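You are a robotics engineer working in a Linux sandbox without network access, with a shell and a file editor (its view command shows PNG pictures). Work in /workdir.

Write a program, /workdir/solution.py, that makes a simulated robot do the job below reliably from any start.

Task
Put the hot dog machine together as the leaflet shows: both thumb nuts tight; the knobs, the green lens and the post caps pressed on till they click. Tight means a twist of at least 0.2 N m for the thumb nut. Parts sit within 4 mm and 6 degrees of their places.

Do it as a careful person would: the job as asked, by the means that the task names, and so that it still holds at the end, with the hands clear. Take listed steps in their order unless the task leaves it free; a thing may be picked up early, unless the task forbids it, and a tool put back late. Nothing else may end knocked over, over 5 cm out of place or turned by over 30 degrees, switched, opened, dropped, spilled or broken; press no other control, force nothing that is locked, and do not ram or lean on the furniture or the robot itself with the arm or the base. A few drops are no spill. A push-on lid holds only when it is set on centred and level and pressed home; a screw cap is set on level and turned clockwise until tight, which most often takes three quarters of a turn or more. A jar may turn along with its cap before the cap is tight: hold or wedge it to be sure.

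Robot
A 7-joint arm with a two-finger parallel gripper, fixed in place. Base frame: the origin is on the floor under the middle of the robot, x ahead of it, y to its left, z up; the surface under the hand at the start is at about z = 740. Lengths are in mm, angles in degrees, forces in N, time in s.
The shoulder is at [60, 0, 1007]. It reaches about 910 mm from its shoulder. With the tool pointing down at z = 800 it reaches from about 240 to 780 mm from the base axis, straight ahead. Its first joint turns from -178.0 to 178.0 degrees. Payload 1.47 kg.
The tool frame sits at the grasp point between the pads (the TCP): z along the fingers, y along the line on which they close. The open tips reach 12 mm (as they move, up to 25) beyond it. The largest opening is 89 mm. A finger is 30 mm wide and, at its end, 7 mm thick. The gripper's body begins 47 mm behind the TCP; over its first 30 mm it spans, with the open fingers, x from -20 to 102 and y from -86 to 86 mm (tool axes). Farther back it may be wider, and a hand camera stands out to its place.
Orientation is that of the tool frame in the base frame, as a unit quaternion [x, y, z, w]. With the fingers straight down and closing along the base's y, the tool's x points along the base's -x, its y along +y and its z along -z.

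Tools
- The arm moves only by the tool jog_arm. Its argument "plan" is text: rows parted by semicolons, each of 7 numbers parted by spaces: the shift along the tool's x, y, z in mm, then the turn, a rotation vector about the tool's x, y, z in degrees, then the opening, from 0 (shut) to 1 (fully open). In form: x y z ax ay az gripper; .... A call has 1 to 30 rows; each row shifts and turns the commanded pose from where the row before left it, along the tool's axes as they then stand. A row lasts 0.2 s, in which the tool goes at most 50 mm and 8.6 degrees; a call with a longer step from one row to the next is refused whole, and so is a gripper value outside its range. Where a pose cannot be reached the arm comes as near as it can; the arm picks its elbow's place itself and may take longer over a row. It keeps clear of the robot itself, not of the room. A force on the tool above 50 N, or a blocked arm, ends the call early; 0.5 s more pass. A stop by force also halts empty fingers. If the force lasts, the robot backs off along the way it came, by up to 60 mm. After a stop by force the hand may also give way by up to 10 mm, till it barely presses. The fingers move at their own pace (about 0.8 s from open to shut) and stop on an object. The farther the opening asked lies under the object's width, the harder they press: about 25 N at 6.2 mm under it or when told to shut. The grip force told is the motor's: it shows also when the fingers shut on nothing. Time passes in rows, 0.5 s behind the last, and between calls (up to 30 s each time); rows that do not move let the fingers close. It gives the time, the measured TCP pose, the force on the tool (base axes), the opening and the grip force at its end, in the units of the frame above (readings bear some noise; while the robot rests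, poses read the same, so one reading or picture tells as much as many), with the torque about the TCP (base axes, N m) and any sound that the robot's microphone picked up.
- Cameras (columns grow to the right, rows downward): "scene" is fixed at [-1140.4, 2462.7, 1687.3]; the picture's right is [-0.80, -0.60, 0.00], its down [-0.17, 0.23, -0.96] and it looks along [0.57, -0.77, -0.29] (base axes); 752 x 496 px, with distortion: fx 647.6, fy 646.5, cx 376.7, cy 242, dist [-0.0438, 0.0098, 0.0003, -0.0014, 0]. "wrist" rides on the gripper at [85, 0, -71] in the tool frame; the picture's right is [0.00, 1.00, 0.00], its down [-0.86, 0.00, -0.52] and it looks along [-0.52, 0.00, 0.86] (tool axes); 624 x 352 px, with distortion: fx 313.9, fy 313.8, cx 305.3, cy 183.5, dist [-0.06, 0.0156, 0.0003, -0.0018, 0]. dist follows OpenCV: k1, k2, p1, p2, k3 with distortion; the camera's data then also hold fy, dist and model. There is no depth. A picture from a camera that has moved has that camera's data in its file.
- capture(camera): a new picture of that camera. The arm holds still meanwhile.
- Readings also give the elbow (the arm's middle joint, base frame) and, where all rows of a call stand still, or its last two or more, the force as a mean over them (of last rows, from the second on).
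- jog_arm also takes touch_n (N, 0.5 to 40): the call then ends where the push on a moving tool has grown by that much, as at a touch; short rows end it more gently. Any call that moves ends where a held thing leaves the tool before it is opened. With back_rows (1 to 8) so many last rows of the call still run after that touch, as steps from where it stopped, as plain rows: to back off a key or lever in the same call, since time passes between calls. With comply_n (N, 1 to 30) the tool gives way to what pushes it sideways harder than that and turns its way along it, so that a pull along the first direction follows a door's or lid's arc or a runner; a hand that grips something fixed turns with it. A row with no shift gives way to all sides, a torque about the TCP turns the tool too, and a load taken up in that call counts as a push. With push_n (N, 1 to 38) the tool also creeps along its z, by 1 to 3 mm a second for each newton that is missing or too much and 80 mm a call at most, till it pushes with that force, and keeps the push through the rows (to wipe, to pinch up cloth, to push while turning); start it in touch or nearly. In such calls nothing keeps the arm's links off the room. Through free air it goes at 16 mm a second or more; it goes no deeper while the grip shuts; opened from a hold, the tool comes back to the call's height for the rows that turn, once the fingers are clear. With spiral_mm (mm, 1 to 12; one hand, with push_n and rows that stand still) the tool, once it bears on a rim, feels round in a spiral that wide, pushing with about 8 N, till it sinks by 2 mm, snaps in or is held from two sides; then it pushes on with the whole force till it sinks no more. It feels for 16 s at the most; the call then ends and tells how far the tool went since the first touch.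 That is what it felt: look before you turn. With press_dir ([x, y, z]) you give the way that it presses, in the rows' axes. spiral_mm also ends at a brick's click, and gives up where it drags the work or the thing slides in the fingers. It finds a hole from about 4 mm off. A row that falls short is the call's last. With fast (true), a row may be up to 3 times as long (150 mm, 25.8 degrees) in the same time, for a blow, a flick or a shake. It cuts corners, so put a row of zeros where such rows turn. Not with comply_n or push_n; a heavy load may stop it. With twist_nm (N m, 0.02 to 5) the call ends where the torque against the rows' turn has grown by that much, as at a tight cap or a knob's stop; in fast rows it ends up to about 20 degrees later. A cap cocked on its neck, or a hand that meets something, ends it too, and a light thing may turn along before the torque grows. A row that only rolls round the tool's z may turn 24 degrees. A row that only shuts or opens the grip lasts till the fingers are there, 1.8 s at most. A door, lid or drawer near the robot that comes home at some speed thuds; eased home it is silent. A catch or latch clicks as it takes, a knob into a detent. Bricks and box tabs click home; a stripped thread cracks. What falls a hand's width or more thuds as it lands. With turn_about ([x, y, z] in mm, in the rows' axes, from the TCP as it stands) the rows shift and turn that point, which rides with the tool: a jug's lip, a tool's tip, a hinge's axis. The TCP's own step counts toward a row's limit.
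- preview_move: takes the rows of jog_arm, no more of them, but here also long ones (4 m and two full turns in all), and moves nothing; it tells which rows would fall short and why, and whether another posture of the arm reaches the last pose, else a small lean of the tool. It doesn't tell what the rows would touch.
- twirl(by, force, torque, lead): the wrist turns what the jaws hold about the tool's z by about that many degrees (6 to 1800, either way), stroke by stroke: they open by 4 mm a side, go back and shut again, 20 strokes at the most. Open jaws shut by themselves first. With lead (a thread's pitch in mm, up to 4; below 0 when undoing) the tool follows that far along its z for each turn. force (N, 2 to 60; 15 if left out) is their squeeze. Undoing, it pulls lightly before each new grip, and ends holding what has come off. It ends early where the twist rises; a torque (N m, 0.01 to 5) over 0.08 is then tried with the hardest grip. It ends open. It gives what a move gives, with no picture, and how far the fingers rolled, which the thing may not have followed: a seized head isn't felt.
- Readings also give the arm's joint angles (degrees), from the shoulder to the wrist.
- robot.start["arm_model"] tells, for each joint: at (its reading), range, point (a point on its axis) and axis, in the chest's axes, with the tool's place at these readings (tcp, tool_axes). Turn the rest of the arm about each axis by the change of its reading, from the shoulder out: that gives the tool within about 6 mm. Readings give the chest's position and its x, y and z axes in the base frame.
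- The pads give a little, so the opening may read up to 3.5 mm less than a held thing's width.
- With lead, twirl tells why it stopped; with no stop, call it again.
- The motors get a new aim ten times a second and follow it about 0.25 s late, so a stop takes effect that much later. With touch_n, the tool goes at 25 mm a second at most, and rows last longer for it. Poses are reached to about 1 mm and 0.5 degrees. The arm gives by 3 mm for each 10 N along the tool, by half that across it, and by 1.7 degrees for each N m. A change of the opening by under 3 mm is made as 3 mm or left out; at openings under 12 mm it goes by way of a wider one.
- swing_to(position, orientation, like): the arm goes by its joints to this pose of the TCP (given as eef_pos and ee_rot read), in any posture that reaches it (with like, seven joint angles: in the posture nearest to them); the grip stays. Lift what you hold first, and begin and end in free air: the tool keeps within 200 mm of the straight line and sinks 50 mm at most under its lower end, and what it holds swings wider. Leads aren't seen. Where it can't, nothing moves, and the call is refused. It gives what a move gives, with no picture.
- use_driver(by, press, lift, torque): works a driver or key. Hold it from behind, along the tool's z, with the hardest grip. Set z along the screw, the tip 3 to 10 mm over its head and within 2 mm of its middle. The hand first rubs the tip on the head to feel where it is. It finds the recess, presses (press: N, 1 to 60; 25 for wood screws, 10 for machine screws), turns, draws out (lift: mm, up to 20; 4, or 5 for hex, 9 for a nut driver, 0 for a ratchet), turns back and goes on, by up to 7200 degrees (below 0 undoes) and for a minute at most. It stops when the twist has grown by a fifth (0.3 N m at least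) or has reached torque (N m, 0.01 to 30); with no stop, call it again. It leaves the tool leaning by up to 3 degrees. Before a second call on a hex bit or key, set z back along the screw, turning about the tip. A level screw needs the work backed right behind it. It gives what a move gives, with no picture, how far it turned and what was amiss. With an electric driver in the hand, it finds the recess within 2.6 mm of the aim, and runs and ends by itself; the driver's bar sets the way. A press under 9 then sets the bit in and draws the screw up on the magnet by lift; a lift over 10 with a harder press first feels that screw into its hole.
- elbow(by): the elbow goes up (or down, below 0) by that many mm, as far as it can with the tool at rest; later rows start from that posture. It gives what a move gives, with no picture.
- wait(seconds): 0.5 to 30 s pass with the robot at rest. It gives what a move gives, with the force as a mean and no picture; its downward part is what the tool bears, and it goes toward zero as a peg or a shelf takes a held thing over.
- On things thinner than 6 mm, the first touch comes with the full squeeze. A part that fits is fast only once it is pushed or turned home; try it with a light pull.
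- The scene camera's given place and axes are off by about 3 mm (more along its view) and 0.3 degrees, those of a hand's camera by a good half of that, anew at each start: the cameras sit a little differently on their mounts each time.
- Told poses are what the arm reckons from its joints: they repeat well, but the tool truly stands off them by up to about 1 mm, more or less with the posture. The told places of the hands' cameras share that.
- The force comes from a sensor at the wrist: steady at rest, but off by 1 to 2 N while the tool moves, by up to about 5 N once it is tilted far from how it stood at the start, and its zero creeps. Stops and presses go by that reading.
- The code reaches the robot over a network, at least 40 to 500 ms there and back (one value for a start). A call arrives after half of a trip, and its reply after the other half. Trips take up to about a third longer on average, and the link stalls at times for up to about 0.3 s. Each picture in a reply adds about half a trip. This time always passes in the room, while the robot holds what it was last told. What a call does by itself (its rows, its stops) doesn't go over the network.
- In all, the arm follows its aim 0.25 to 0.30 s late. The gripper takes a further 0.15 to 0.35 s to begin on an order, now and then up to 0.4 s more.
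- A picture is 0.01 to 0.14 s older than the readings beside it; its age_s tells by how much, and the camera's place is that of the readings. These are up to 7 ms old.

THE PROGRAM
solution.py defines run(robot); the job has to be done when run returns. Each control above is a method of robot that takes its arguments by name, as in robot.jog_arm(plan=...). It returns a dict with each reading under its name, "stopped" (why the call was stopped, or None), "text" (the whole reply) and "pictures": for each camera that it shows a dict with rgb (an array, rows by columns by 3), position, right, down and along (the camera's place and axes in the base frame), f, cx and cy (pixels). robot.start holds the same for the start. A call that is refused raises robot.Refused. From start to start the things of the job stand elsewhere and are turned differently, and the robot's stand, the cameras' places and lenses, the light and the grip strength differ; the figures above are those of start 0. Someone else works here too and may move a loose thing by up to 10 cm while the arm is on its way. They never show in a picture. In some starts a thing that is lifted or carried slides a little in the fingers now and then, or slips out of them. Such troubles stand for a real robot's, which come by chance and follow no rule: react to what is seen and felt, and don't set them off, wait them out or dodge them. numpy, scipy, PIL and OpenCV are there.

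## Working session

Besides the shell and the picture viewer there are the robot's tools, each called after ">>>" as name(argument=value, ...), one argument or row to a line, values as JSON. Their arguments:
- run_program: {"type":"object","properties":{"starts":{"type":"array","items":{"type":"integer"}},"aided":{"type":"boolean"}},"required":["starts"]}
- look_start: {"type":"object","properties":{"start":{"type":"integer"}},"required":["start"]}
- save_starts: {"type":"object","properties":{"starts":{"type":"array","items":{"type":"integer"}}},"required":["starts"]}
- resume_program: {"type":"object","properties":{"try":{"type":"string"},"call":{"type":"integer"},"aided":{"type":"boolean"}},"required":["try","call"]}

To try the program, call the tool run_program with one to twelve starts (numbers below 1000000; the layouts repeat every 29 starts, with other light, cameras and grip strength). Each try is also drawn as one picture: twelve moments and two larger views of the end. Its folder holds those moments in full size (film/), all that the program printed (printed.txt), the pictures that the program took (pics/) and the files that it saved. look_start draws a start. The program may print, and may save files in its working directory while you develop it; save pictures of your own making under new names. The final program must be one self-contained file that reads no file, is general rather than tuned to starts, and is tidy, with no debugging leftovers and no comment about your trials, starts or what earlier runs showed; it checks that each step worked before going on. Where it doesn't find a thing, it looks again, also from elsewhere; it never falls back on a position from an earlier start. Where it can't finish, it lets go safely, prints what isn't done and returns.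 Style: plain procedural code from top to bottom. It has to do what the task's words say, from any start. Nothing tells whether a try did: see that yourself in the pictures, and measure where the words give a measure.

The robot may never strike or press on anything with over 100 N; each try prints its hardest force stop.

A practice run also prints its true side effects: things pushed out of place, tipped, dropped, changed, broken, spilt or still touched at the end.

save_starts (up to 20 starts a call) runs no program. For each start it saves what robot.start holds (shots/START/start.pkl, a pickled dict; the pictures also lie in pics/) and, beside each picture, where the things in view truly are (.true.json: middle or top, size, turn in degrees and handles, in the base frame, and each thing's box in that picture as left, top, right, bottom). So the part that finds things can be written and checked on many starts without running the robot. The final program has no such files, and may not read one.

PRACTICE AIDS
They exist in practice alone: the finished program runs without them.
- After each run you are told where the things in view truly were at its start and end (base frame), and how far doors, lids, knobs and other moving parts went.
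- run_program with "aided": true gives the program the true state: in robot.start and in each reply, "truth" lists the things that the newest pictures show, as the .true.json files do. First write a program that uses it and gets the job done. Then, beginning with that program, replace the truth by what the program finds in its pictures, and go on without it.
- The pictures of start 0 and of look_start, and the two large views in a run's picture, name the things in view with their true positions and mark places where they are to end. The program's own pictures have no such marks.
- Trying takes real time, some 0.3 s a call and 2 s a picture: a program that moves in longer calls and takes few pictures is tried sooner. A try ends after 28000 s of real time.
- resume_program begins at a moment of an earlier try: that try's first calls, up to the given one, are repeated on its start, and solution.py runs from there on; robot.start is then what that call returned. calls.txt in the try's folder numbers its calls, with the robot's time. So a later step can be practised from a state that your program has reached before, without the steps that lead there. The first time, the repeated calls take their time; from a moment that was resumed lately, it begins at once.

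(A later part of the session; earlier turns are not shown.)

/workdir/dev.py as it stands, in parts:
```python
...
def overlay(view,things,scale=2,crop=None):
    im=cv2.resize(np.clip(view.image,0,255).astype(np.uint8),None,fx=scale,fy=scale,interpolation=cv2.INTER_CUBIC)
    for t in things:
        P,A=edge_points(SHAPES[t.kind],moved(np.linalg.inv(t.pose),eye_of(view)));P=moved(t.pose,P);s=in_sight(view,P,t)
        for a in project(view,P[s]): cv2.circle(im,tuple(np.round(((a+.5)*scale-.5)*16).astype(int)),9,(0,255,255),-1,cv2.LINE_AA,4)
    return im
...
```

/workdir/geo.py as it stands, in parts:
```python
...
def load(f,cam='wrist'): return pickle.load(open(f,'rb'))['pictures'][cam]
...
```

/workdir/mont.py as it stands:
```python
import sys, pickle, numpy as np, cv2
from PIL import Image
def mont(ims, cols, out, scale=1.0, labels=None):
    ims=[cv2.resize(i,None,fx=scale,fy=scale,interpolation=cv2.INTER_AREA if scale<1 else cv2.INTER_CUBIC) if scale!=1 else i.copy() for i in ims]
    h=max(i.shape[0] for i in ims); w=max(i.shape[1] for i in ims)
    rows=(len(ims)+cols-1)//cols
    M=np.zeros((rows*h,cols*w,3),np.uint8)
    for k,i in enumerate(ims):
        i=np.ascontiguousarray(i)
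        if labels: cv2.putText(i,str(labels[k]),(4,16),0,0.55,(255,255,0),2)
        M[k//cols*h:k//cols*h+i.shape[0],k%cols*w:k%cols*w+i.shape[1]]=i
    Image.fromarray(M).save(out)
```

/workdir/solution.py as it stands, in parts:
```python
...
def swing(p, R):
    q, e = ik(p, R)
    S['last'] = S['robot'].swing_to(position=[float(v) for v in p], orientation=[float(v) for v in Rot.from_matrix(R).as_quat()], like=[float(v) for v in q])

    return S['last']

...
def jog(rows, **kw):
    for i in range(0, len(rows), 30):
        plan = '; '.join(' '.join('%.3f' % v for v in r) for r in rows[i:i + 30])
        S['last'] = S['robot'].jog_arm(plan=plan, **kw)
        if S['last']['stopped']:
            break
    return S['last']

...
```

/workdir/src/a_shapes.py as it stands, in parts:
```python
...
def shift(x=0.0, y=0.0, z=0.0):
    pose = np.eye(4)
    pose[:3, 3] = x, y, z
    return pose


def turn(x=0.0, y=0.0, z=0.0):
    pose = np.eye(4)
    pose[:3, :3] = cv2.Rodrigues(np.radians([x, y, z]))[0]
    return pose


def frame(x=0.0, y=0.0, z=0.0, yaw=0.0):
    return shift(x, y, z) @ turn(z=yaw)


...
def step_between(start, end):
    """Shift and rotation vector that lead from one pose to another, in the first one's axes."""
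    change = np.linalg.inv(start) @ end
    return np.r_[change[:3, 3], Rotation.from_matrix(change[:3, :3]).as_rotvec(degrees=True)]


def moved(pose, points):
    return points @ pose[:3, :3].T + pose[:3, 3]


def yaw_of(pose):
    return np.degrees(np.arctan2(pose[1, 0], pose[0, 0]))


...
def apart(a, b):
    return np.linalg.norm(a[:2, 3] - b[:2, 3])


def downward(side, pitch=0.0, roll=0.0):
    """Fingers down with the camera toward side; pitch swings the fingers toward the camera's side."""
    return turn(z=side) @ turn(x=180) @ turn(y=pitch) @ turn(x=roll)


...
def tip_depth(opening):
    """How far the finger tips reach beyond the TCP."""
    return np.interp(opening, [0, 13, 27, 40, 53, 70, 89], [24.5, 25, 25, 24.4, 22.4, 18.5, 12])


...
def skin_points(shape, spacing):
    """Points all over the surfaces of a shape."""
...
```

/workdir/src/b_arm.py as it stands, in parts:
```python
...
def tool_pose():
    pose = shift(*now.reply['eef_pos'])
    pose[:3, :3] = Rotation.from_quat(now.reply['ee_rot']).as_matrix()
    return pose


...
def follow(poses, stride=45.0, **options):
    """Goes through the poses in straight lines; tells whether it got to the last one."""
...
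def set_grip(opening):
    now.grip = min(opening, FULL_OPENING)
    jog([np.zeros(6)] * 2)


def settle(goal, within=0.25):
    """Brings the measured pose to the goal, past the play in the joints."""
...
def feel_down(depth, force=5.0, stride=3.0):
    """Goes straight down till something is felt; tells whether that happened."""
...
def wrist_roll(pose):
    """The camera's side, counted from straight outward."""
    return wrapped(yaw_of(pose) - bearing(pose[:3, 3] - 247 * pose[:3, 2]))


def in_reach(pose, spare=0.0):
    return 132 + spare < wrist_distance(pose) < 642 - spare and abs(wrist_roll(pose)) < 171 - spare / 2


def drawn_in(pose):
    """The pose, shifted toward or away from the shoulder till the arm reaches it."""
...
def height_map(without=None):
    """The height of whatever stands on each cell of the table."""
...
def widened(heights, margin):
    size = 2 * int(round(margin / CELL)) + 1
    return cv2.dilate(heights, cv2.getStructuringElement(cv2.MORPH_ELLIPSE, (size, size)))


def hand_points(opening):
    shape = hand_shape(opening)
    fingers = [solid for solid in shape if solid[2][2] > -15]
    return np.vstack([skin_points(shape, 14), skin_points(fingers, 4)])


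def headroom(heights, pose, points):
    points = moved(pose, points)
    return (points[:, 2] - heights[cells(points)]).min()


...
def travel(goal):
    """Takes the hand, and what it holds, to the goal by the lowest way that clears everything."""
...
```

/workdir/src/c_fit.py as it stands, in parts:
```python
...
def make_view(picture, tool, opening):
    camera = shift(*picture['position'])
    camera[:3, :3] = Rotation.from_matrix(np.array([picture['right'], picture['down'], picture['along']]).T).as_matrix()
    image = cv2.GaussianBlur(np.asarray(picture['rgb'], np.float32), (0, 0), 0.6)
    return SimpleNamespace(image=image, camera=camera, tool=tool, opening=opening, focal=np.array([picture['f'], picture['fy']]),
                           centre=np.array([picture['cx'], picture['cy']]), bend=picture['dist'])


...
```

```bash
cd /workdir/src && cat > e_plan.py <<'E'
# ---------------------------------------------------------------- grips
# The fingers close along a part's y. For each kind: its width there, the spots where the finger tips may
# go (in the part's frame), and the turns about its z that leave it the same.

ANY_TURN = range(0, 360, 15)
GRIPS = {
    'tray': (12, [(0, 0, 9)], (0, 180)),
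    'strip': (12, [(24, 0, 13), (-24, 0, 13)], (0, 180)),
    'roller': (24, [(0, 0, -7)], (0, 180)),
    'cover': (42, [(0, 7, 16)], (0,)),
    'nut': (26, [(0, 0, 3)], ANY_TURN),
    'lens': (16, [(0, 0, 3)], ANY_TURN),
    'knob': (34, [(0, 0, 4)], ANY_TURN),
    'post': (18, [(0, 0, 122)], (0,)),
    'pane': (4, [(0, 0, 84)], (0, 180)),
    'cap': (26, [(0, 0, 4)], ANY_TURN),
}
MARGINS = (14, 8, 4, 2, 0)


def hand_on(kind, spot, side, pitch=0.0, roll=0.0):
    """The tool's pose in the frame of a part that it grips."""
    lift = 9 * abs(np.sin(np.radians(pitch)))
    return shift(*spot) @ shift(z=lift) @ downward(side, pitch, roll) @ shift(z=-tip_depth(GRIPS[kind][0]))


def room(maps, pose, points):
    """The widest of the margins by which the hand clears things sideways, or None."""
    return next((margin for margin, heights in zip(MARGINS, maps) if headroom(heights, pose, points) > 0.5), None)


def best_pose(maps, poses, kind, gaps):
    """Of the poses, the handiest for the open hand: its cost, the pose and the opening."""
    options = []
    for gap in gaps:
        opening = GRIPS[kind][0] + 2 * gap
        points = hand_points(opening)
        for pose in poses:
            margin = room(maps, pose, points) if in_reach(pose, 3) else None
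            if margin is not None:
                options.append((12 / (1 + min(margin, 2 * gap)) + 6 / gap + (wrist_roll(pose) / 130) ** 2, pose, opening))
    return min(options, key=lambda option: option[0], default=None)


def plan_grip(part, place, pitches):
    """The handiest grip that suits both the part where it lies and its place."""
    _, spots, turns = GRIPS[part.kind]
    maps = [widened(height_map(part), margin) for margin in MARGINS]
    plans = []
    for pitch, spot, side in product(pitches, spots, (0,) if turns is ANY_TURN else (0, 180)):
        hand = hand_on(part.kind, spot, side, pitch)
        pick = best_pose(maps, [part.pose @ turn(z=angle) @ hand for angle in (turns if turns is ANY_TURN else (0,))], part.kind, (8, 5, 3.5))
        put = pick and best_pose(maps, [place @ turn(z=angle) @ hand for angle in turns], part.kind, (3.5,))
        if put:
            plans.append(SimpleNamespace(cost=pick[0] + put[0] + abs(pitch) / 2, hand=hand, pick=np.linalg.inv(part.pose) @ pick[1], opening=pick[2],
                                         place=put[1] @ np.linalg.inv(hand)))
    return min(plans, key=lambda plan: plan.cost, default=None)


def places():
    """Where the parts belong in the machine's frame, in the order of the leaflet."""
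    return ([('tray', frame(z=50))]
            + [('strip', frame(s * 135.3, 0, 76, 90)) for s in (-1, 1)]
            + [('roller', frame(0, y, 96.5)) for y in range(-72, 73, 36)]
            + [('cover', frame(s * 150.6, 0, 85.7, s * 90)) for s in (-1, 1)]
            + [('nut', frame(s * 150.6, 0, 108.7)) for s in (-1, 1)]
            + [('lens', frame(0, -138, 54.5))]
            + [('knob', frame(s * 60, -138, 57.2)) for s in (-1, 1)]
            + [('post', frame(s * 148, -113, 54.5, 90 + s * 90)) for s in (-1, 1)]
            + [('pane', frame(0, -113, 75.7))]
            + [('cap', frame(s * 148, -113, 194)) for s in (-1, 1)])


E
cd /workdir && cat > trial.py <<'E'
import pickle
np.set_printoptions(precision=2,suppress=True,linewidth=200)
KIND={'hot dog machine':'machine','grease tray':'tray','steel roller':'roller','bearing strip':'strip','bearing cover':'cover','guard post':'post','guard pane':'pane','thumb nut':'nut','heat knob':'knob','lamp lens':'lens','post cap':'cap','guard rest':'holder'}
def from_truth(t):
    k=KIND.get(t['name'])
    if not k: return None
    x,y,z=t['centre'];a=t['yaw']
    p={'machine':frame(x,y,740,a)@shift(y=32.5),'strip':frame(x,y,740,a+90),'roller':frame(x,y,z,a),'cover':frame(x,y,740,a+90)@shift(y=-7),'post':frame(x,y,748,a),'pane':frame(x,y,748,a)}.get(k,frame(x,y,740,a))
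    return SimpleNamespace(kind=k,pose=p,done=False)
LOG=[]
def shot(tag):
    r=now.robot.capture(camera='wrist');v=make_view(r['pictures']['wrist'],tool_pose(),now.reply['opening'])
    LOG.append(dict(tag=tag,pic=r['pictures']['wrist'],tool=v.tool,opening=v.opening,mount=now.mount,truth=r.get('truth'),
        things=[(t.kind,v.tool@now.grasp if t is now.held else t.pose,t is now.held) for t in now.things]))
    v.truth=r.get('truth');return v
def absorb(truth):
    for t in truth or []:
        o=from_truth(t)
        if o and not any(p.kind==o.kind and apart(p.pose,o.pose)<8 for p in now.things): now.things.append(o)
def cam_at(c,side,pitch):
    R=downward(side,pitch);swing(shift(*(np.array(c)-R[:3,:3]@CAMERA))@R)
def say(tag):
    r=now.reply;t=r['text']
    print('   ',tag,'t%.0f'%r['time_s'],'F',r['contact_force'],'open',r['opening'],'stop',(r['stopped'] or '')[:50],{k:v for k,v in r.items() if k not in ('time_s','eef_pos','ee_rot','contact_force','moment','opening','grasp_force','joint angles','elbow','stopped','text','pictures','truth','mean force') and 'chest' not in k})
def begin(robot):
    now.robot=robot;now.reply=robot.start;now.aim=tool_pose();now.grip=89.;now.mount=np.eye(4);now.held=None
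    now.skins={k:skin_points(s,1.9) for k,s in SHAPES.items()}
    now.things=[SimpleNamespace(kind='stand',pose=frame(60,0,740))];absorb(robot.start['truth'])
    m=[t for t in now.things if t.kind=='machine'][0];now.machine=m
    th=(yaw_of(m.pose)+180)%180-90
    at=lambda az,r,z:[60+r*np.cos(np.radians(az)),r*np.sin(np.radians(az)),z]
    follow([shift(z=1130-now.aim[2,3])@now.aim])
    for az in (-54,-27,0,27,54):
        cam_at(at(th+az,620,1230),th+az,28);absorb(shot('far').truth)
    vs=[]
    for d,lean,o in ((90,14,50),(0,8,100),(-90,14,50)):
        cam_at(moved(frame(*m.pose[:2,3],1100,th+d),np.array([o,0,0])),th+d,lean);vs.append(shot('cal'));absorb(vs[-1].truth)
    m.pose,q=fit(vs,m,[5,5,0,0,0,3],(7,5,4,3,2,1.5,1.5),mount_spread=[2,2,2,.2,.2,.2])
    print('machine',m.pose[:3,3],yaw_of(m.pose),q,step_between(np.eye(4),now.mount),sorted(t.kind for t in now.things))
ENTRY={'tray':26,'strip':10,'roller':12,'cover':36,'nut':13,'lens':9,'knob':12,'post':22,'pane':130,'cap':11}
def pick(kind,local,pitches=(0,-8,-15,8,15)):
    m=now.machine;place=m.pose@local
    c=[(plan_grip(t,place,pitches),t) for t in now.things if t.kind==kind and not t.done];c=[x for x in c if x[0]]
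    if not c: print(kind,'NO PLAN');return None,None
    plan,part=min(c,key=lambda x:x[0].cost)
    print('==',kind,'cost %.1f'%plan.cost,'open',plan.opening,'roll %.0f %.0f'%(wrist_roll(part.pose@plan.pick),wrist_roll(plan.place@plan.hand)),'tilt %.0f'%np.degrees(np.arccos(-plan.hand[2,2])))
    up={'roller':150,'tray':120,'strip':80,'cover':90,'pane':110}.get(kind,60)
    set_grip(89)
    travel(drawn_in(shift(z=up)@part.pose@plan.pick));v=shot('hover '+kind)
    p0=part.pose;sp={'post':[3,3,0,1,1,0],'pane':[3,3,0,3,0,1]}.get(kind,[3,3,0,0,0,0 if GRIPS[kind][2] is ANY_TURN else 2])
    part.pose,q=fit([v],part,sp,(7,5,3,2,1.5));print('    look',step_between(p0,part.pose),'q%.2f'%q)
    goal=part.pose@plan.pick
    if kind in('post','pane'):
        tip=moved(goal,np.array([0,0,25.]));goal=shift(*tip)@downward(yaw_of(goal))@shift(z=-25)
    now.grip=plan.opening;follow([shift(z=34)@goal]);settle(shift(z=34)@goal,.4)
    if feel_down(34,6,5): say('BUMP')
    print('    at',step_between(goal,tool_pose()))
    set_grip(0);say('grip')
    g=np.linalg.inv(tool_pose())@part.pose@plan.pick@np.linalg.inv(plan.hand);nom=np.linalg.inv(plan.hand)
    now.grasp=shift(g[0,3]-nom[0,3],0,g[2,3]-nom[2,3])@nom;now.held=part
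    v=shot('grip '+kind);held_fit(v)
    follow([shift(z=35)@now.aim],15);say('lift')
    return part,plan
def held_fit(v):
    p,q=fit([v],now.held,[2,2,2,1,1,1],(5,3,2,1.5),start=v.tool@now.grasp);print('    held',step_between(v.tool@now.grasp,p),'q%.2f'%q);return np.linalg.inv(v.tool)@p
def bring(part,plan):
    m=now.machine;kind=part.kind
    local=np.linalg.inv(m.pose)@plan.place
    travel(shift(z=ENTRY[kind]+12)@plan.place@np.linalg.inv(now.grasp));v=shot('over '+kind);g=held_fit(v)
    p,q=fit([v],m,[1.5,1.5,.5,0,0,.3],(4,3,2,1.5),near=plan.place[:3,3]);print('    mach',step_between(plan.place,p@local),'q%.2f'%q)
    if q<.4: p=m.pose
    return p@local,g
def where(place): return step_between(place,tool_pose()@now.grasp)
def let_go(part,place):
    set_grip(GRIPS[part.kind][0]+7);part.pose=place;part.done=True;now.held=None
    follow([shift(z=70)@now.aim],15);v=shot('done '+part.kind)
    p,q=fit([v],part,[2,2,2,1,1,1],(5,3,2,1.5));print('    seen',step_between(place,p),'q%.2f'%q)
def push(force,rows=8,**kw):
    d=(now.aim[:3,:3].T@[0,0,-1.]).tolist();R=now.aim[:3,:3].copy()
    jog([np.zeros(6)]*rows,push_n=force,press_dir=d,**kw);now.aim=tool_pose();now.aim[:3,:3]=R
def step(kind,local):
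    part,plan=pick(kind,local)
    if not part: return
    place,g=bring(part,plan)
    if kind in('strip','post','pane','cover'): now.grasp=shift(0,g[1,3]-now.grasp[1,3],0)@now.grasp
    goal=shift(z=ENTRY[kind]+3)@place@np.linalg.inv(now.grasp);follow([goal]);settle(goal);print('    pre',where(place))
    hit=feel_down(ENTRY[kind]+3+8,5,2);print('    touch',hit,where(place));say('touch')
    if kind in('lens','knob','cap'):
        push(30,spiral_mm=3);print('    pushed',where(place));say('push')
    elif kind=='nut':
        push(8,spiral_mm=3);print('    pushed',where(place));say('push');shot('set nut')
        for k in range(3):
            now.reply=now.robot.twirl(by=1800,force=15,torque=0.3,lead=1.0);now.aim=tool_pose();print('    twirl',where(place),now.reply['text'][:400])
            if now.reply['stopped']: break
    elif where(place)[2]>3:
        shot('stuck '+kind);push(10,spiral_mm=3);print('    pushed',where(place));say('push')
    let_go(part,place)
def run(robot):
    begin(robot)
    try:
        for kind,local in places()[:NSTEP]: step(kind,local)
    finally: pickle.dump(LOG,open('log.pkl','wb'))
NSTEP=10
E
cat src/[a-y]_*.py trial.py > solution.py; python -c "import solution"
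```

```text
(no output)
```

>>> run_program(
  starts=[2],
  aided=true,
)

```text
start 2: the program ran to its end; ended at 314 s after 203 calls; force stops 0; side effects: none; picture: runs/011_start2/film.png
truly, at the start (base frame, mm): hot dog machine middle [400.0, -52.0, 800.0], turned -94.0 degrees; grease tray middle [388.0, -334.0, 753.0], turned 177.0 degrees; steel roller middle [416.0, 349.0, 764.0], turned 0.0 degrees; steel roller middle [416.0, 307.0, 764.0], turned 0.0 degrees; steel roller middle [416.0, 263.0, 764.0], turned 0.0 degrees; steel roller middle [416.0, 217.0, 764.0], turned 0.0 degrees; steel roller middle [416.0, 173.0, 764.0], turned 0.0 degrees; bearing strip middle [325.0, 419.0, 754.0], turned -86.0 degrees; bearing cover middle [361.0, -482.0, 751.0], turned -105.0 degrees; guard post middle [609.0, 111.0, 823.0], turned 98.0 degrees; bearing strip middle [520.0, 489.0, 754.0], turned 157.0 degrees; bearing cover middle [345.0, -631.0, 751.0], turned 44.0 degrees; guard post middle [664.0, -259.0, 823.0], turned -82.0 degrees; guard pane middle [639.0, -73.0, 804.0], turned -82.0 degrees; heat knob middle [590.0, -395.0, 750.0], turned 20.0 degrees; post cap middle [689.0, -415.0, 748.0], turned -14.0 degrees
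truly, at the end (base frame, mm): hot dog machine middle [400.0, -52.0, 800.0], turned -94.0 degrees; grease tray middle [434.0, -53.0, 803.0], turned 86.0 degrees; steel roller middle [416.0, 348.0, 764.0], turned 0.0 degrees; steel roller middle [416.0, 307.0, 764.0], turned 0.0 degrees; steel roller middle [506.0, -59.0, 835.0], turned -94.0 degrees; steel roller middle [433.0, -53.0, 835.0], turned -95.0 degrees; steel roller middle [361.0, -48.0, 835.0], turned -94.0 degrees; bearing strip middle [423.0, -189.0, 829.0], turned -94.0 degrees; bearing cover middle [420.0, -197.0, 836.0], turned -94.0 degrees; guard post middle [609.0, 111.0, 823.0], turned 98.0 degrees; bearing strip middle [444.0, 81.0, 829.0], turned 86.0 degrees; bearing cover middle [432.0, -641.0, 751.0], turned 35.0 degrees; guard post middle [664.0, -259.0, 823.0], turned -82.0 degrees; guard pane middle [639.0, -73.0, 804.0], turned -82.0 degrees; guard rest middle [636.0, -74.0, 753.0], turned -82.0 degrees
.00
    at [-0.14  0.02  0.39  0.02 -0.26 -0.3 ]
    grip t239 F [0.0, -0.1, -0.3] open 0.0 stop  {"joints allow a turn about the tool's z of": [220.0, -150.0]}
    held [-0.    0.28 -0.08 -0.03 -0.03  0.06] q0.00
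    lift t240 F [-0.4, 0.0, -0.3] open 0.0 stop  {"joints allow a turn about the tool's z of": [220.0, -150.0]}
    held [-0.03  1.14  0.89 -0.06 -0.23  1.08] q0.18
    mach [-1.42 -0.29  0.    0.    0.   -0.03] q0.44
    pre [-0.11  0.05 38.92 -0.11 -0.12  0.01]
    touch True [ 0.11 -0.24 19.92 -0.11 -0.12  0.01]
    touch t254 F [-0.6, -0.2, 1.0] open 0.0 stop stopped in row 12: the force on the tool changed b {"joints allow a turn about the tool's z of": [210.0, -180.0], 'stopped in row 12': "the force on the tool changed by as much as was asked; the commanded pose now lies on the row's line, as far along as the tool got"}
    pushed [ 1.05  4.22 12.21 -0.    0.11  0.01]
    push t260 F [-0.4, -0.2, 0.9] open 0.0 stop stopped in row 8: it sank and bears again, or is h {"joints allow a turn about the tool's z of": [210.0, -180.0], 'the tool went since the first touch': [-1.7, -4.3, -7.8], 'stopped in row 8': 'it sank and bears again, or is held from two sides; the commanded pose is now the measured one'}
    seen [-0.65  1.93 -3.26 -0.24 -0.   -0.21] q0.54
== cover cost 7.4 open 58 roll 43 25 tilt 0
    look [0.99 0.43 0.   0.   0.   1.01] q0.99
    at [-0.22 -0.26  0.09 -0.34  0.04  0.15]
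    grip t279 F [0.1, 0.4, 0.1] open 42.0 stop  {"joints allow a turn about the tool's z of": [210.0, -170.0]}
    held [ 0.11  1.02  0.31 -0.11  0.07  0.44] q0.93
    lift t280 F [0.1, -0.3, -1.6] open 42.0 stop  {"joints allow a turn about the tool's z of": [210.0, -170.0]}
    held [-0.2   0.31  0.21 -0.07 -0.13  0.5 ] q0.87
    mach [-1.48 -0.06  0.04  0.    0.   -0.13] q0.98
    pre [ 0.1   0.73 38.72 -0.11 -0.12  0.11]
    touch True [ 0.44 -0.13 12.73 -0.22 -0.24  0.11]
    touch t292 F [-0.1, -0.4, -1.4] open 42.0 stop stopped in row 16: the force on the tool changed b {"joints allow a turn about the tool's z of": [250.0, -140.0], 'stopped in row 16': "the force on the tool changed by as much as was asked; the commanded pose now lies on the row's line, as far along as the tool got"}
    pushed [-1.34 -0.37 -1.91 -0.68 -0.14  0.11]
    push t310 F [1.8, -0.5, 1.4] open 42.0 stop  {"joints allow a turn about the tool's z of": [250.0, -140.0], 'the tool went since the first touch': [-2.0, 0.3, -0.9]}
    seen [-0.45  0.48 -0.42 -0.1   0.39  0.53] q0.97
```

```bash
cd /workdir && sed -i "s/and 'chest' not in k/and 'chest' not in k and 'joints' not in k and 'stopped in' not in k/" trial.py && sed -E "s/\{\"joints[^]]*\]//; s/'stopped in row.*//" runs/011_start2/printed.txt | cut -c1-170 | head -120
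```

```text
machine [433.18 -53.68 740.  ] -93.88226698082366 0.9257265877287406 [-0.07  0.59 -2.58 -0.25  0.36 -0.25] ['cap', 'cover', 'cover', 'holder', 'knob', 'knob', 'lens', 'ma
== tray cost 5.3 open 28 roll 43 -86 tilt 0
    look [-1.61 -0.23  0.    0.    0.    0.28] q0.54
    at [ 0.24 -0.67  0.46  0.46  0.1   0.03]
    grip t38 F [0.2, -0.4, 0.5] open 12.0 stop  }
    held [ 0.96  0.24  0.38 -0.15 -0.11  0.26] q0.45
    lift t40 F [0.3, -0.2, -3.0] open 12.0 stop  }
    held [-0.39 -0.81  0.29  0.15 -0.04  0.51] q0.40
    mach [-0.44  0.13 -0.01  0.    0.   -0.17] q0.32
    pre [ 0.04  0.11 29.    0.08  0.08 -0.25]
    touch True [-0.69 -0.18 -0.4  -0.01  0.16 -0.25]
    touch t54 F [0.0, 0.2, -2.8] open 12.0 stop stopped in row 18: the force on the tool changed b , 
    seen [ 1.23 -0.66  0.45  1.41 -0.04  0.23] q0.47
== strip cost 5.7 open 28 roll 20 -15 tilt 0
    look [-0.9   0.33  0.    0.    0.    0.61] q0.96
    at [ 0.25 -0.21  0.26  0.    0.   -0.21]
    grip t71 F [0.2, 0.2, 0.3] open 12.0 stop  }
    held [ 0.72  0.72  0.31 -0.21 -0.55  0.3 ] q0.81
    lift t72 F [0.2, -0.1, -1.2] open 12.0 stop  }
    held [ 0.58 -0.64  0.33 -0.08 -0.32  0.33] q0.77
    mach [-1.23 -0.24 -0.28  0.    0.   -0.11] q0.87
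    pre [-0.05  0.36 12.43  0.34  0.13  0.21]
    touch True [ 0.14 -0.   -0.52  0.23  0.01 -0.02]
    touch t85 F [-0.1, -0.3, 0.5] open 12.0 stop stopped in row 9: the force on the tool changed by , 
    seen [ 0.56 -0.12 -0.87 -0.01 -0.17  0.13] q0.98
== strip cost 5.9 open 28 roll -52 22 tilt 0
    look [0.43 0.6  0.   0.   0.   0.28] q0.78
    at [ 0.89 -0.12  0.36  0.13 -0.45  0.16]
    grip t103 F [0.2, 0.0, 0.0] open 12.0 stop  }
    held [-0.45  0.4   0.38 -0.11  0.08  0.23] q0.75
    lift t105 F [0.1, 0.1, -0.9] open 12.0 stop  }
    held [-0.27 -0.29  0.28 -0.25  0.03  0.28] q0.73
    mach [-1.36 -1.41 -0.07  0.    0.   -0.15] q0.88
    pre [-0.57 -1.01 12.12 -0.24  0.22 -0.1 ]
    touch True [-0.98  0.19  6.77 -0.13  0.57 -0.21]
    touch t119 F [0.3, 0.1, -0.8] open 12.0 stop stopped in row 5: the force on the tool changed by , 
    pushed [ 0.48  0.12 -0.93  0.22  0.35  0.25]
    push t126 F [0.2, 0.8, -0.1] open 12.0 stop stopped in row 8: it sank and bears again, or is h , 'the tool went since the first touch': [0.9, 0.0, -0.1], 
    seen [-0.58  1.08 -1.55  0.25  0.6   0.35] q0.89
== roller cost 6.2 open 34 roll -26 -85 tilt 0
    look [1.01 0.44 0.   0.   0.   0.52] q0.58
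    at [ 0.3  -0.85 -1.8  -0.23  0.23 -0.28]
    grip t146 F [-0.6, -0.2, 5.4] open 23.6 stop  }
    held [ 0.01  0.36  1.46 -0.    0.51  0.3 ] q0.91
    lift t147 F [-0.3, 0.3, -2.2] open 23.6 stop  }
    held [-0.05  0.74 -1.13 -0.    1.76  0.12] q0.78
    mach [-1.02  0.43 -0.09  0.    0.   -0.06] q0.83
    pre [-0.26  0.55 15.29 -0.08  0.08 -0.19]
    touch True [ 0.08  0.36 -1.41  0.16  0.01 -0.35]
    touch t160 F [-1.1, 0.0, -0.2] open 23.6 stop stopped in row 11: the force on the tool changed b , 
    seen [-1.46 -0.36 -2.31 -0.    0.6  -0.16] q0.69
roller NO PLAN
== roller cost 6.2 open 34 roll -31 -86 tilt 0
    look [0.78 0.14 0.   0.   0.   0.5 ] q0.77
    at [0.41 0.75 1.   0.11 0.   0.27]
    grip t177 F [0.2, -0.5, -0.1] open 23.6 stop  }
    held [-0.02  0.62  0.29 -0.    1.54  0.08] q0.72
    lift t178 F [0.0, 0.2, -2.0] open 23.6 stop  }
    held [-0.03  0.7  -2.23  0.    0.35  0.43] q0.65
    mach [-0.33  0.33 -0.45  0.    0.    0.02] q0.89
    pre [ 0.12  0.34 14.65 -0.08 -0.08  0.14]
    touch True [ 0.28 -0.17  1.05  0.15  0.49 -0.27]
    touch t190 F [-1.0, 0.3, -2.0] open 23.6 stop stopped in row 10: the force on the tool changed b , 
    seen [-0.04  0.3  -1.84 -0.   -0.18 -0.44] q0.62
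roller NO PLAN
== roller cost 6.9 open 40 roll -36 -86 tilt 0
    look [ 0.7  -1.36  0.    0.    0.   -0.43] q0.67
    at [0.41 0.93 0.9  0.   0.23 0.03]
    grip t206 F [0.5, 0.4, 0.2] open 24.0 stop  }
    held [0.01 0.41 0.73 0.   1.14 0.56] q0.70
    lift t208 F [-0.6, -0.1, -2.1] open 24.0 stop  }
    held [-0.07  0.47 -1.28  0.    1.72  0.12] q0.50
    mach [ 0.71  0.46 -0.06  0.    0.   -0.09] q0.99
    pre [-0.88  0.8  14.86 -0.48 -0.18 -0.  ]
    touch True [-0.54 -0.11 -1.34 -0.24 -0.09 -0.24]
    touch t220 F [-0.6, 0.2, -2.3] open 23.6 stop stopped in row 11: the force on the tool changed b , 
    seen [-0.42  1.07  0.54  0.   -0.47 -0.08] q0.82
== cover cost 7.3 open 58 roll 20 -17 tilt 0
    look [-0.81 -1.23  0.    0.    0.    0.78] q1.00
    at [-0.14  0.02  0.39  0.02 -0.26 -0.3 ]
    grip t239 F [0.0, -0.1, -0.3] open 0.0 stop  }
    held [-0.    0.28 -0.08 -0.03 -0.03  0.06] q0.00
    lift t240 F [-0.4, 0.0, -0.3] open 0.0 stop  }
    held [-0.03  1.14  0.89 -0.06 -0.23  1.08] q0.18
    mach [-1.42 -0.29  0.    0.    0.   -0.03] q0.44
    pre [-0.11  0.05 38.92 -0.11 -0.12  0.01]
    touch True [ 0.11 -0.24 19.92 -0.11 -0.12  0.01]
    touch t254 F [-0.6, -0.2, 1.0] open 0.0 stop stopped in row 12: the force on the tool changed b , 
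    pushed [ 1.05  4.22 12.21 -0.    0.11  0.01]
    push t260 F [-0.4, -0.2, 0.9] open 0.0 stop stopped in row 8: it sank and bears again, or is h , 'the tool went since the first touch': [-1.7, -4.3, -7.8], 
    seen [-0.65  1.93 -3.26 -0.24 -0.   -0.21] q0.54
== cover cost 7.4 open 58 roll 43 25 tilt 0
    look [0.99 0.43 0.   0.   0.   1.01] q0.99
    at [-0.22 -0.26  0.09 -0.34  0.04  0.15]
    grip t279 F [0.1, 0.4, 0.1] open 42.0 stop  }
    held [ 0.11  1.02  0.31 -0.11  0.07  0.44] q0.93
    lift t280 F [0.1, -0.3, -1.6] open 42.0 stop  }
    held [-0.2   0.31  0.21 -0.07 -0.13  0.5 ] q0.87
    mach [-1.48 -0.06  0.04  0.    0.   -0.13] q0.98
    pre [ 0.1   0.73 38.72 -0.11 -0.12  0.11]
    touch True [ 0.44 -0.13 12.73 -0.22 -0.24  0.11]
    touch t292 F [-0.1, -0.4, -1.4] open 42.0 stop stopped in row 16: the force on the tool changed b , 
    pushed [-1.34 -0.37 -1.91 -0.68 -0.14  0.11]
    push t310 F [1.8, -0.5, 1.4] open 42.0 stop  , 'the tool went since the first touch': [-2.0, 0.3, -0.9]}
    seen [-0.45  0.48 -0.42 -0.1   0.39  0.53] q0.97
```

View /workdir/runs/011_start2/film.png

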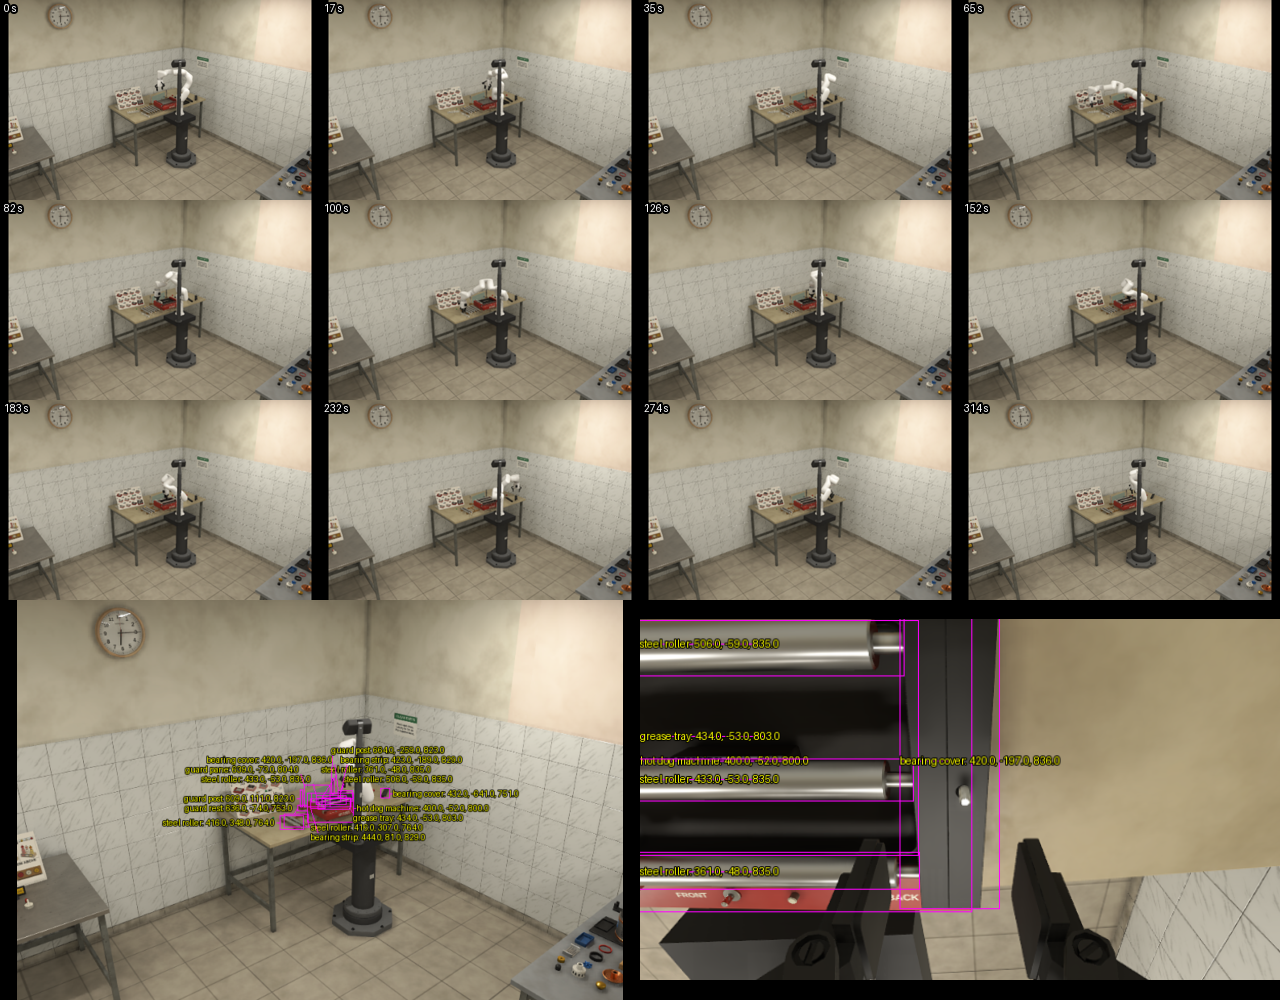

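```bash
cd /workdir && cut -c1-150 runs/008_start18/printed.txt | head -70; tail -32 runs/008_start18/solution.py
```

```text
swing [-47.  19.   0.  87.   0.  74.   3.] 0.0 [-46.6, 19.4, -0.6, 86.4, 0.2, 74.1, 2.6] None
goto [0.3 0.5 0.1] [ 0.    0.   -0.05] [-46.0, 23.1, -1.2, 97.8, 0.5, 59.2, 2.6] None [-0.4, 0.1, 0.1]
3mm err [ 0.03  0.97 -0.19] [0. 0. 0.] [-46.0, 23.4, -1.2, 97.8, 0.5, 58.9, 2.6] 7.7 None [0.0, 0.1, 0.0]
   0 err [ 0.02  0.83 -0.19] [0. 0. 0.] [-46.0, 23.4, -1.2, 97.7, 0.5, 58.9, 2.6] 8.7 None [-0.1, 0.1, -0.1]
3mm err [-0.11  0.06  0.26] [-0.1   0.05  0.  ] [-45.8, 23.6, -1.2, 97.8, 0.5, 58.6, 2.9] 9.7 None [0.0, 0.3, 0.1]
3mm err [-0.2   0.88  0.56] [0. 0. 0.] [-45.9, 23.9, -1.3, 97.2, 0.6, 58.9, 2.7] 10.7 None [0.2, 0.2, 0.0]
3mm err [-0.19  0.74  0.77] [0. 0. 0.] [-45.8, 23.4, -1.2, 98.0, 0.5, 58.6, 2.8] 11.8 None [0.2, 0.1, -0.2]
   0 err [-0.05  0.72  0.57] [0. 0. 0.] [-45.8, 23.4, -1.2, 97.9, 0.5, 58.7, 2.8] 12.8 None [0.2, 0.1, -0.1]
3mm err [ 0.32  1.03 -0.12] [0. 0. 0.] [-45.8, 22.9, -1.2, 98.4, 0.5, 58.7, 2.8] 13.8 None [0.0, 0.1, -0.1]
3mm err [ 0.19  0.45 -0.13] [-0.1   0.05  0.  ] [-45.6, 22.4, -1.2, 98.9, 0.5, 58.7, 3.1] 14.8 None [0.2, 0.1, 0.1]
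3mm err [0.11 1.14 0.21] [0. 0. 0.] [-45.8, 22.5, -1.3, 98.7, 0.6, 58.8, 2.7] 15.8 None [0.1, 0.2, -0.1]
   0 err [0.02 0.93 0.11] [0. 0. 0.] [-45.8, 22.5, -1.3, 98.7, 0.5, 58.8, 2.7] 16.9 None [0.1, 0.2, -0.2]
3mm err [-0.64  0.33  0.63] [0. 0. 0.] [-45.7, 23.0, -1.3, 98.2, 0.5, 58.8, 2.9] 17.9 None [0.0, -0.3, 0.2]
3mm err [-0.17  0.98  0.43] [0. 0. 0.] [-45.7, 23.4, -1.3, 97.3, 0.6, 59.4, 2.8] 18.9 None [-0.3, 0.0, -0.3]
3mm err [ 0.33 -0.01  0.  ] [0. 0. 0.] [-45.5, 23.0, -1.3, 97.9, 0.5, 59.1, 3.0] 19.9 None [-0.4, 0.1, 0.0]
   0 err [0.42 0.2  0.  ] [0. 0. 0.] [-45.6, 23.0, -1.3, 97.9, 0.5, 59.1, 3.0] 20.9 None [-0.5, 0.2, 0.0]
3mm err [-0.17  0.61  0.26] [0. 0. 0.] [-45.5, 22.4, -1.3, 98.8, 0.5, 58.8, 3.1] 22.0 None [-0.2, 0.4, -0.2]
3mm err [-0.13  1.3   0.2 ] [0. 0. 0.] [-45.6, 22.9, -1.3, 98.2, 0.6, 58.9, 2.9] 23.0 None [-0.3, 0.3, -0.7]
0.4y err [-0.22  0.69  0.2 ] [0. 0. 0.] [-45.6, 22.9, -1.3, 98.3, 0.6, 58.9, 2.9] 24.1 None [-0.2, 0.1, -0.7]
0.4y err [-0.22  0.29  0.2 ] [0. 0. 0.] [-45.6, 22.9, -1.3, 98.3, 0.6, 58.9, 2.9] 25.1 None [-0.4, 0.3, -0.5]
0.4y err [-0.43  0.76  0.1 ] [0. 0. 0.] [-45.7, 22.9, -1.4, 98.3, 0.6, 58.8, 2.8] 26.2 None [-0.1, 0.5, -0.4]
0.4y err [-0.44  0.22  0.1 ] [0. 0. 0.] [-45.7, 22.9, -1.4, 98.3, 0.6, 58.8, 2.8] 27.2 None [0.0, 0.3, -0.5]
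0.4y err [-0.27  1.01 -0.1 ] [0. 0. 0.] [-45.8, 22.9, -1.4, 98.3, 0.6, 58.8, 2.7] 28.2 None [-0.2, 0.3, -0.3]
0.4y err [-0.28  0.47 -0.1 ] [0. 0. 0.] [-45.7, 22.9, -1.4, 98.3, 0.6, 58.8, 2.7] 29.3 None [-0.2, 0.5, -0.3]
0.4y err [-0.2   0.14 -0.1 ] [0. 0. 0.] [-45.7, 22.9, -1.4, 98.3, 0.6, 58.8, 2.7] 30.3 None [0.0, 0.3, -0.2]
0.4y err [-0.32  0.81  0.1 ] [0. 0. 0.] [-45.8, 22.8, -1.4, 98.4, 0.6, 58.8, 2.6] 31.4 None [0.0, -0.1, -0.3]
0.4y err [-0.33  0.27  0.1 ] [0. 0. 0.] [-45.8, 22.8, -1.4, 98.4, 0.6, 58.8, 2.6] 32.4 None [0.1, 0.0, -0.5]
0.4y err [-0.33 -0.13  0.1 ] [0. 0. 0.] [-45.8, 22.8, -1.4, 98.4, 0.6, 58.8, 2.6] 33.4 None [0.0, 0.1, -0.4]
0.4y err [-0.36  0.75  0.1 ] [0. 0. 0.] [-45.9, 22.8, -1.5, 98.4, 0.6, 58.8, 2.5] 34.4 None [-0.3, -0.1, -0.1]
0.4y err [-0.37  0.21  0.1 ] [0. 0. 0.] [-45.9, 22.8, -1.5, 98.4, 0.6, 58.8, 2.5] 35.4 None [-0.2, 0.1, -0.3]
-0.4x err [0.03 0.21 0.1 ] [0. 0. 0.] [-45.9, 22.8, -1.5, 98.4, 0.6, 58.8, 2.5] 36.5 None [-0.2, 0.3, -0.3]
-0.4x err [0.43 0.21 0.1 ] [0. 0. 0.] [-45.9, 22.8, -1.5, 98.4, 0.6, 58.8, 2.5] 37.5 None [-0.2, -0.1, -0.3]
-0.4x err [-0.24  0.23 -0.1 ] [0. 0. 0.] [-45.9, 22.6, -1.5, 98.7, 0.6, 58.7, 2.5] 38.5 None [-0.5, 0.3, -0.1]
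-0.4x err [0.16 0.23 0.1 ] [0. 0. 0.] [-45.9, 22.6, -1.5, 98.7, 0.6, 58.7, 2.5] 39.5 None [-0.4, 0.3, 0.0]
-0.4x err [-0.22  0.23 -0.2 ] [0. 0. 0.] [-45.9, 22.4, -1.5, 98.9, 0.6, 58.6, 2.5] 40.5 None [-0.1, 0.2, 0.1]
-0.4x err [ 0.04  0.24 -0.  ] [0. 0. 0.] [-45.9, 22.4, -1.5, 98.9, 0.6, 58.6, 2.5] 41.6 None [-0.1, 0.1, 0.1]
-0.4x err [ 0.44  0.24 -0.  ] [0. 0. 0.] [-45.9, 22.4, -1.5, 98.9, 0.6, 58.6, 2.5] 42.6 None [-0.1, 0.1, 0.1]
-0.4x err [-0.09  0.11  0.1 ] [0. 0. 0.] [-45.9, 22.2, -1.5, 99.2, 0.6, 58.5, 2.5] 43.6 None [-0.1, -0.2, 0.2]
5z err [0.25 0.01 0.7 ] [0. 0. 0.] [-45.8, 22.7, -1.5, 99.5, 0.6, 57.8, 2.5] 44.6 None [-0.1, -0.2, -0.1]
5z err [-0.37  0.14  0.1 ] [0. 0. 0.] [-45.8, 22.9, -1.5, 100.0, 0.7, 57.1, 2.5] 45.6 None [-0.5, 0.1, -0.1]
5z err [-0.16  0.19  0.3 ] [-0.05 -0.1   0.  ] [-45.8, 23.3, -1.5, 100.3, 0.7, 56.5, 2.5] 46.7 None [-0.1, 0.1, -0.3]
5z err [0.19 0.09 0.2 ] [0. 0. 0.] [-45.8, 23.7, -1.6, 100.6, 0.7, 55.7, 2.4] 47.7 None [-0.4, 0.3, -0.4]
5z err [ 0.18 -0.05  0.3 ] [0. 0. 0.] [-45.8, 24.1, -1.6, 100.9, 0.7, 55.1, 2.4] 48.7 None [-0.6, 0.2, -0.4]
5z err [-0.58  0.23  0.5 ] [0. 0. 0.] [-45.7, 24.4, -1.6, 101.4, 0.8, 54.3, 2.4] 49.8 None [0.2, 0.0, -0.3]
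5z err [-0.6  -0.05  0.6 ] [0. 0. 0.] [-45.7, 24.7, -1.6, 101.7, 0.8, 53.6, 2.4] 50.8 None [-0.1, 0.4, 0.0]
5z err [-0.31  0.06  0.7 ] [-0.05 -0.1   0.  ] [-45.7, 25.2, -1.6, 101.9, 0.8, 53.0, 2.4] 51.8 None [-0.3, -0.2, 0.0]
0.2 deg err [-0.03  0.04  0.3 ] [0. 0. 0.] [-45.7, 25.2, -1.6, 101.9, 0.8, 53.0, 2.4] 52.8 None [-0.3, 0.0, 0.0]
0.2 deg err [-0.1  -0.03  0.4 ] [0.   0.   0.51] [-45.6, 25.2, -1.7, 101.9, 0.9, 53.0, 2.8] 53.8 None [-0.1, -0.1, -0.1]
0.2 deg err [-0.03  0.04  0.4 ] [0.   0.   0.51] [-45.6, 25.2, -1.7, 101.9, 0.9, 53.0, 2.8] 54.9 None [0.2, 0.0, 0.0]
0.2 deg err [-0.1  -0.03  0.4 ] [0.   0.   0.87] [-45.5, 25.2, -1.8, 101.9, 0.9, 53.0, 3.3] 55.9 None [0.0, 0.0, -0.3]
0.2 deg err [-0.09  0.11  0.4 ] [0.   0.   0.87] [-45.5, 25.2, -1.8, 101.9, 0.9, 53.0, 3.3] 56.9 None [0.1, -0.2, -0.3]
0.2 deg err [-0.09  0.11  0.4 ] [0.   0.   0.87] [-45.5, 25.2, -1.8, 101.9, 0.9, 53.0, 3.3] 57.9 None [-0.1, -0.1, -0.3]
back err [-0.09  0.11  0.4 ] [0. 0. 0.] [-45.7, 25.2, -1.7, 101.9, 0.8, 53.0, 2.4] 59.0 None [-0.1, 0.2, 0.1]
goto [ 0.2 -0.4  1.1] [-0.1   0.05 -0.05] [-39.4, 47.7, -0.9, 77.1, 0.6, 55.1, 9.7] None [-0.5, 0.2, 0.3]
time_s: 64.5
eef_pos: [559.8, -420.0, 764.5]
ee_rot: [0.906, -0.423, 0.0, 0.0]
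contact_force: [0.3, 0.1, 0.4]
moment: [-0.02, 0.01, 0.0]
opening: 0.0
grasp_force: 21.7
joint angles: [-39.4, 49.7, -0.9, 77.5, 0.8, 52.8, 9.6]
elbow: [258.0, -163.9, 1156.1]
joints allow a turn about the tool's z of: [190.0, -210.0]
chest position: [-0.1, 0.1, 1006.8]
chest axes: [[1.0, 0.0, 0.0], [0.0, 1.0, 0.0], [0.0, 0.0, 1.0]]
stopped in row 16: the force on the tool changed by as much as was asked; the commanded pose now lies on the row's line, as far along as the tool got
[559.7, -420.0, 764.5] [0.13, 0.07, 0.37]
[559.7, -420.0, 764.5] [0.1, -0.1, 0.3]
[559.8, -420.0, 764.4] [-1.2, 1.4, 3.3]
    p0, R0 = pose(); acc = np.zeros(3)
    def show(tag):
        p1, R1 = pose(); print(tag, 'err', np.round(R0.T @ (p1 - p0) - acc, 2), np.round(Rot.from_matrix(R0.T @ R1).as_rotvec(degrees=True), 2), S['last']['joint angles'], S['last']['time_s'], S['last']['stopped'], S['last']['contact_force'])
    for i in range(12):
        d = rng.normal(size=3); d *= 3 / np.linalg.norm(d); acc += d; step(d); show('3mm')
        if i % 3 == 0: step([0, 0, 0]); show('   0')
    for i in range(12):
        d = np.array([0, 0.4, 0]); acc += d; step(d); show('0.4y')
    for i in range(8):
        d = np.array([-0.4, 0, 0]); acc += d; step(d); show('-0.4x')
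    for i in range(8):
        d = np.array([0, 0, 5.]); acc += d; step(d, touch_n=5); show('5z')
    for i in range(6):
        step([0, 0, 0], (0, 0, 0.2)); show('0.2 deg')
    step([0, 0, 0], (0, 0, -1.2)); show('back')
    goto([560, -420, 785], R, 0.0)
    for n, t in ((20, 3), (5, 3), (30, 10)):
        r = step([0, 0, 30], n=n, touch_n=t); print(r['text'])
        r = robot.wait(seconds=0.5); print(r['eef_pos'], r['mean force'])
        r = step([0, 0, 0]); print(r['eef_pos'], r['contact_force'])
        r = step([0, 0, 2]); print(r['eef_pos'], r['contact_force'])
        r = step([0, 0, -20]); print(r['eef_pos'], r['contact_force'])
    step([0, 0, 15])
    r = step([0, 0, 0], n=10, push_n=10); print(r['text'])
    r = step([0, 0, -20]); print(r['eef_pos'], r['contact_force'])
    step([0, 0, 15])
    r = step([0, 0, 0], n=3, push_n=15, spiral_mm=3); print(r['text'])
    r = step([0, 0, -20]); print(r['eef_pos'], r['contact_force'])
    for g in (0.15, 0.3, 0.45, 0.6, 1.0):
        jog([[0, 0, 0, 0, 0, 0, g]])
        r = jog([[0, 0, 1.5, 0, 0, 0, g]] * 30, touch_n=2); print(g, r['opening'], r['eef_pos'], r['contact_force'])
        jog([[0, 0, -25, 0, 0, 0, g]])
```

```bash
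cd /workdir && cat >> dev.py <<'E'
def load_log(run):
    return pickle.load(open(glob.glob('/workdir/runs/%s*/log.pkl'%run)[0],'rb'))
def restore(l):
    now.mount=l['mount'];v=make_view(l['pic'],l['tool'],l['opening']);now.held=None;now.things=[]
    for k,p,h in l['things']:
        t=SimpleNamespace(kind=k,pose=p,done=False);now.things.append(t)
        if h: now.held=t;now.grasp=np.linalg.inv(v.tool)@p
    return v
def show(run,idx,cols=2,scale=1.5,out='/workdir/tmp/a.png',raw=False):
    L=load_log(run);ims=[];lab=[]
    for i,l in enumerate(L):
        if (i in idx) or any(isinstance(k,str) and k in l['tag'] for k in idx):
            v=restore(l);ims.append(overlay(v,[] if raw else [t for t in now.things if t.kind!='stand'],scale));lab.append('%d %s'%(i,l['tag']))
    mont(ims,cols,out,1,lab)
E
python -c "
from dev import *
show('011',['over strip','over cover','over tray','stuck cover','hover roller'],3,1)"
```

```text
(no output)
```

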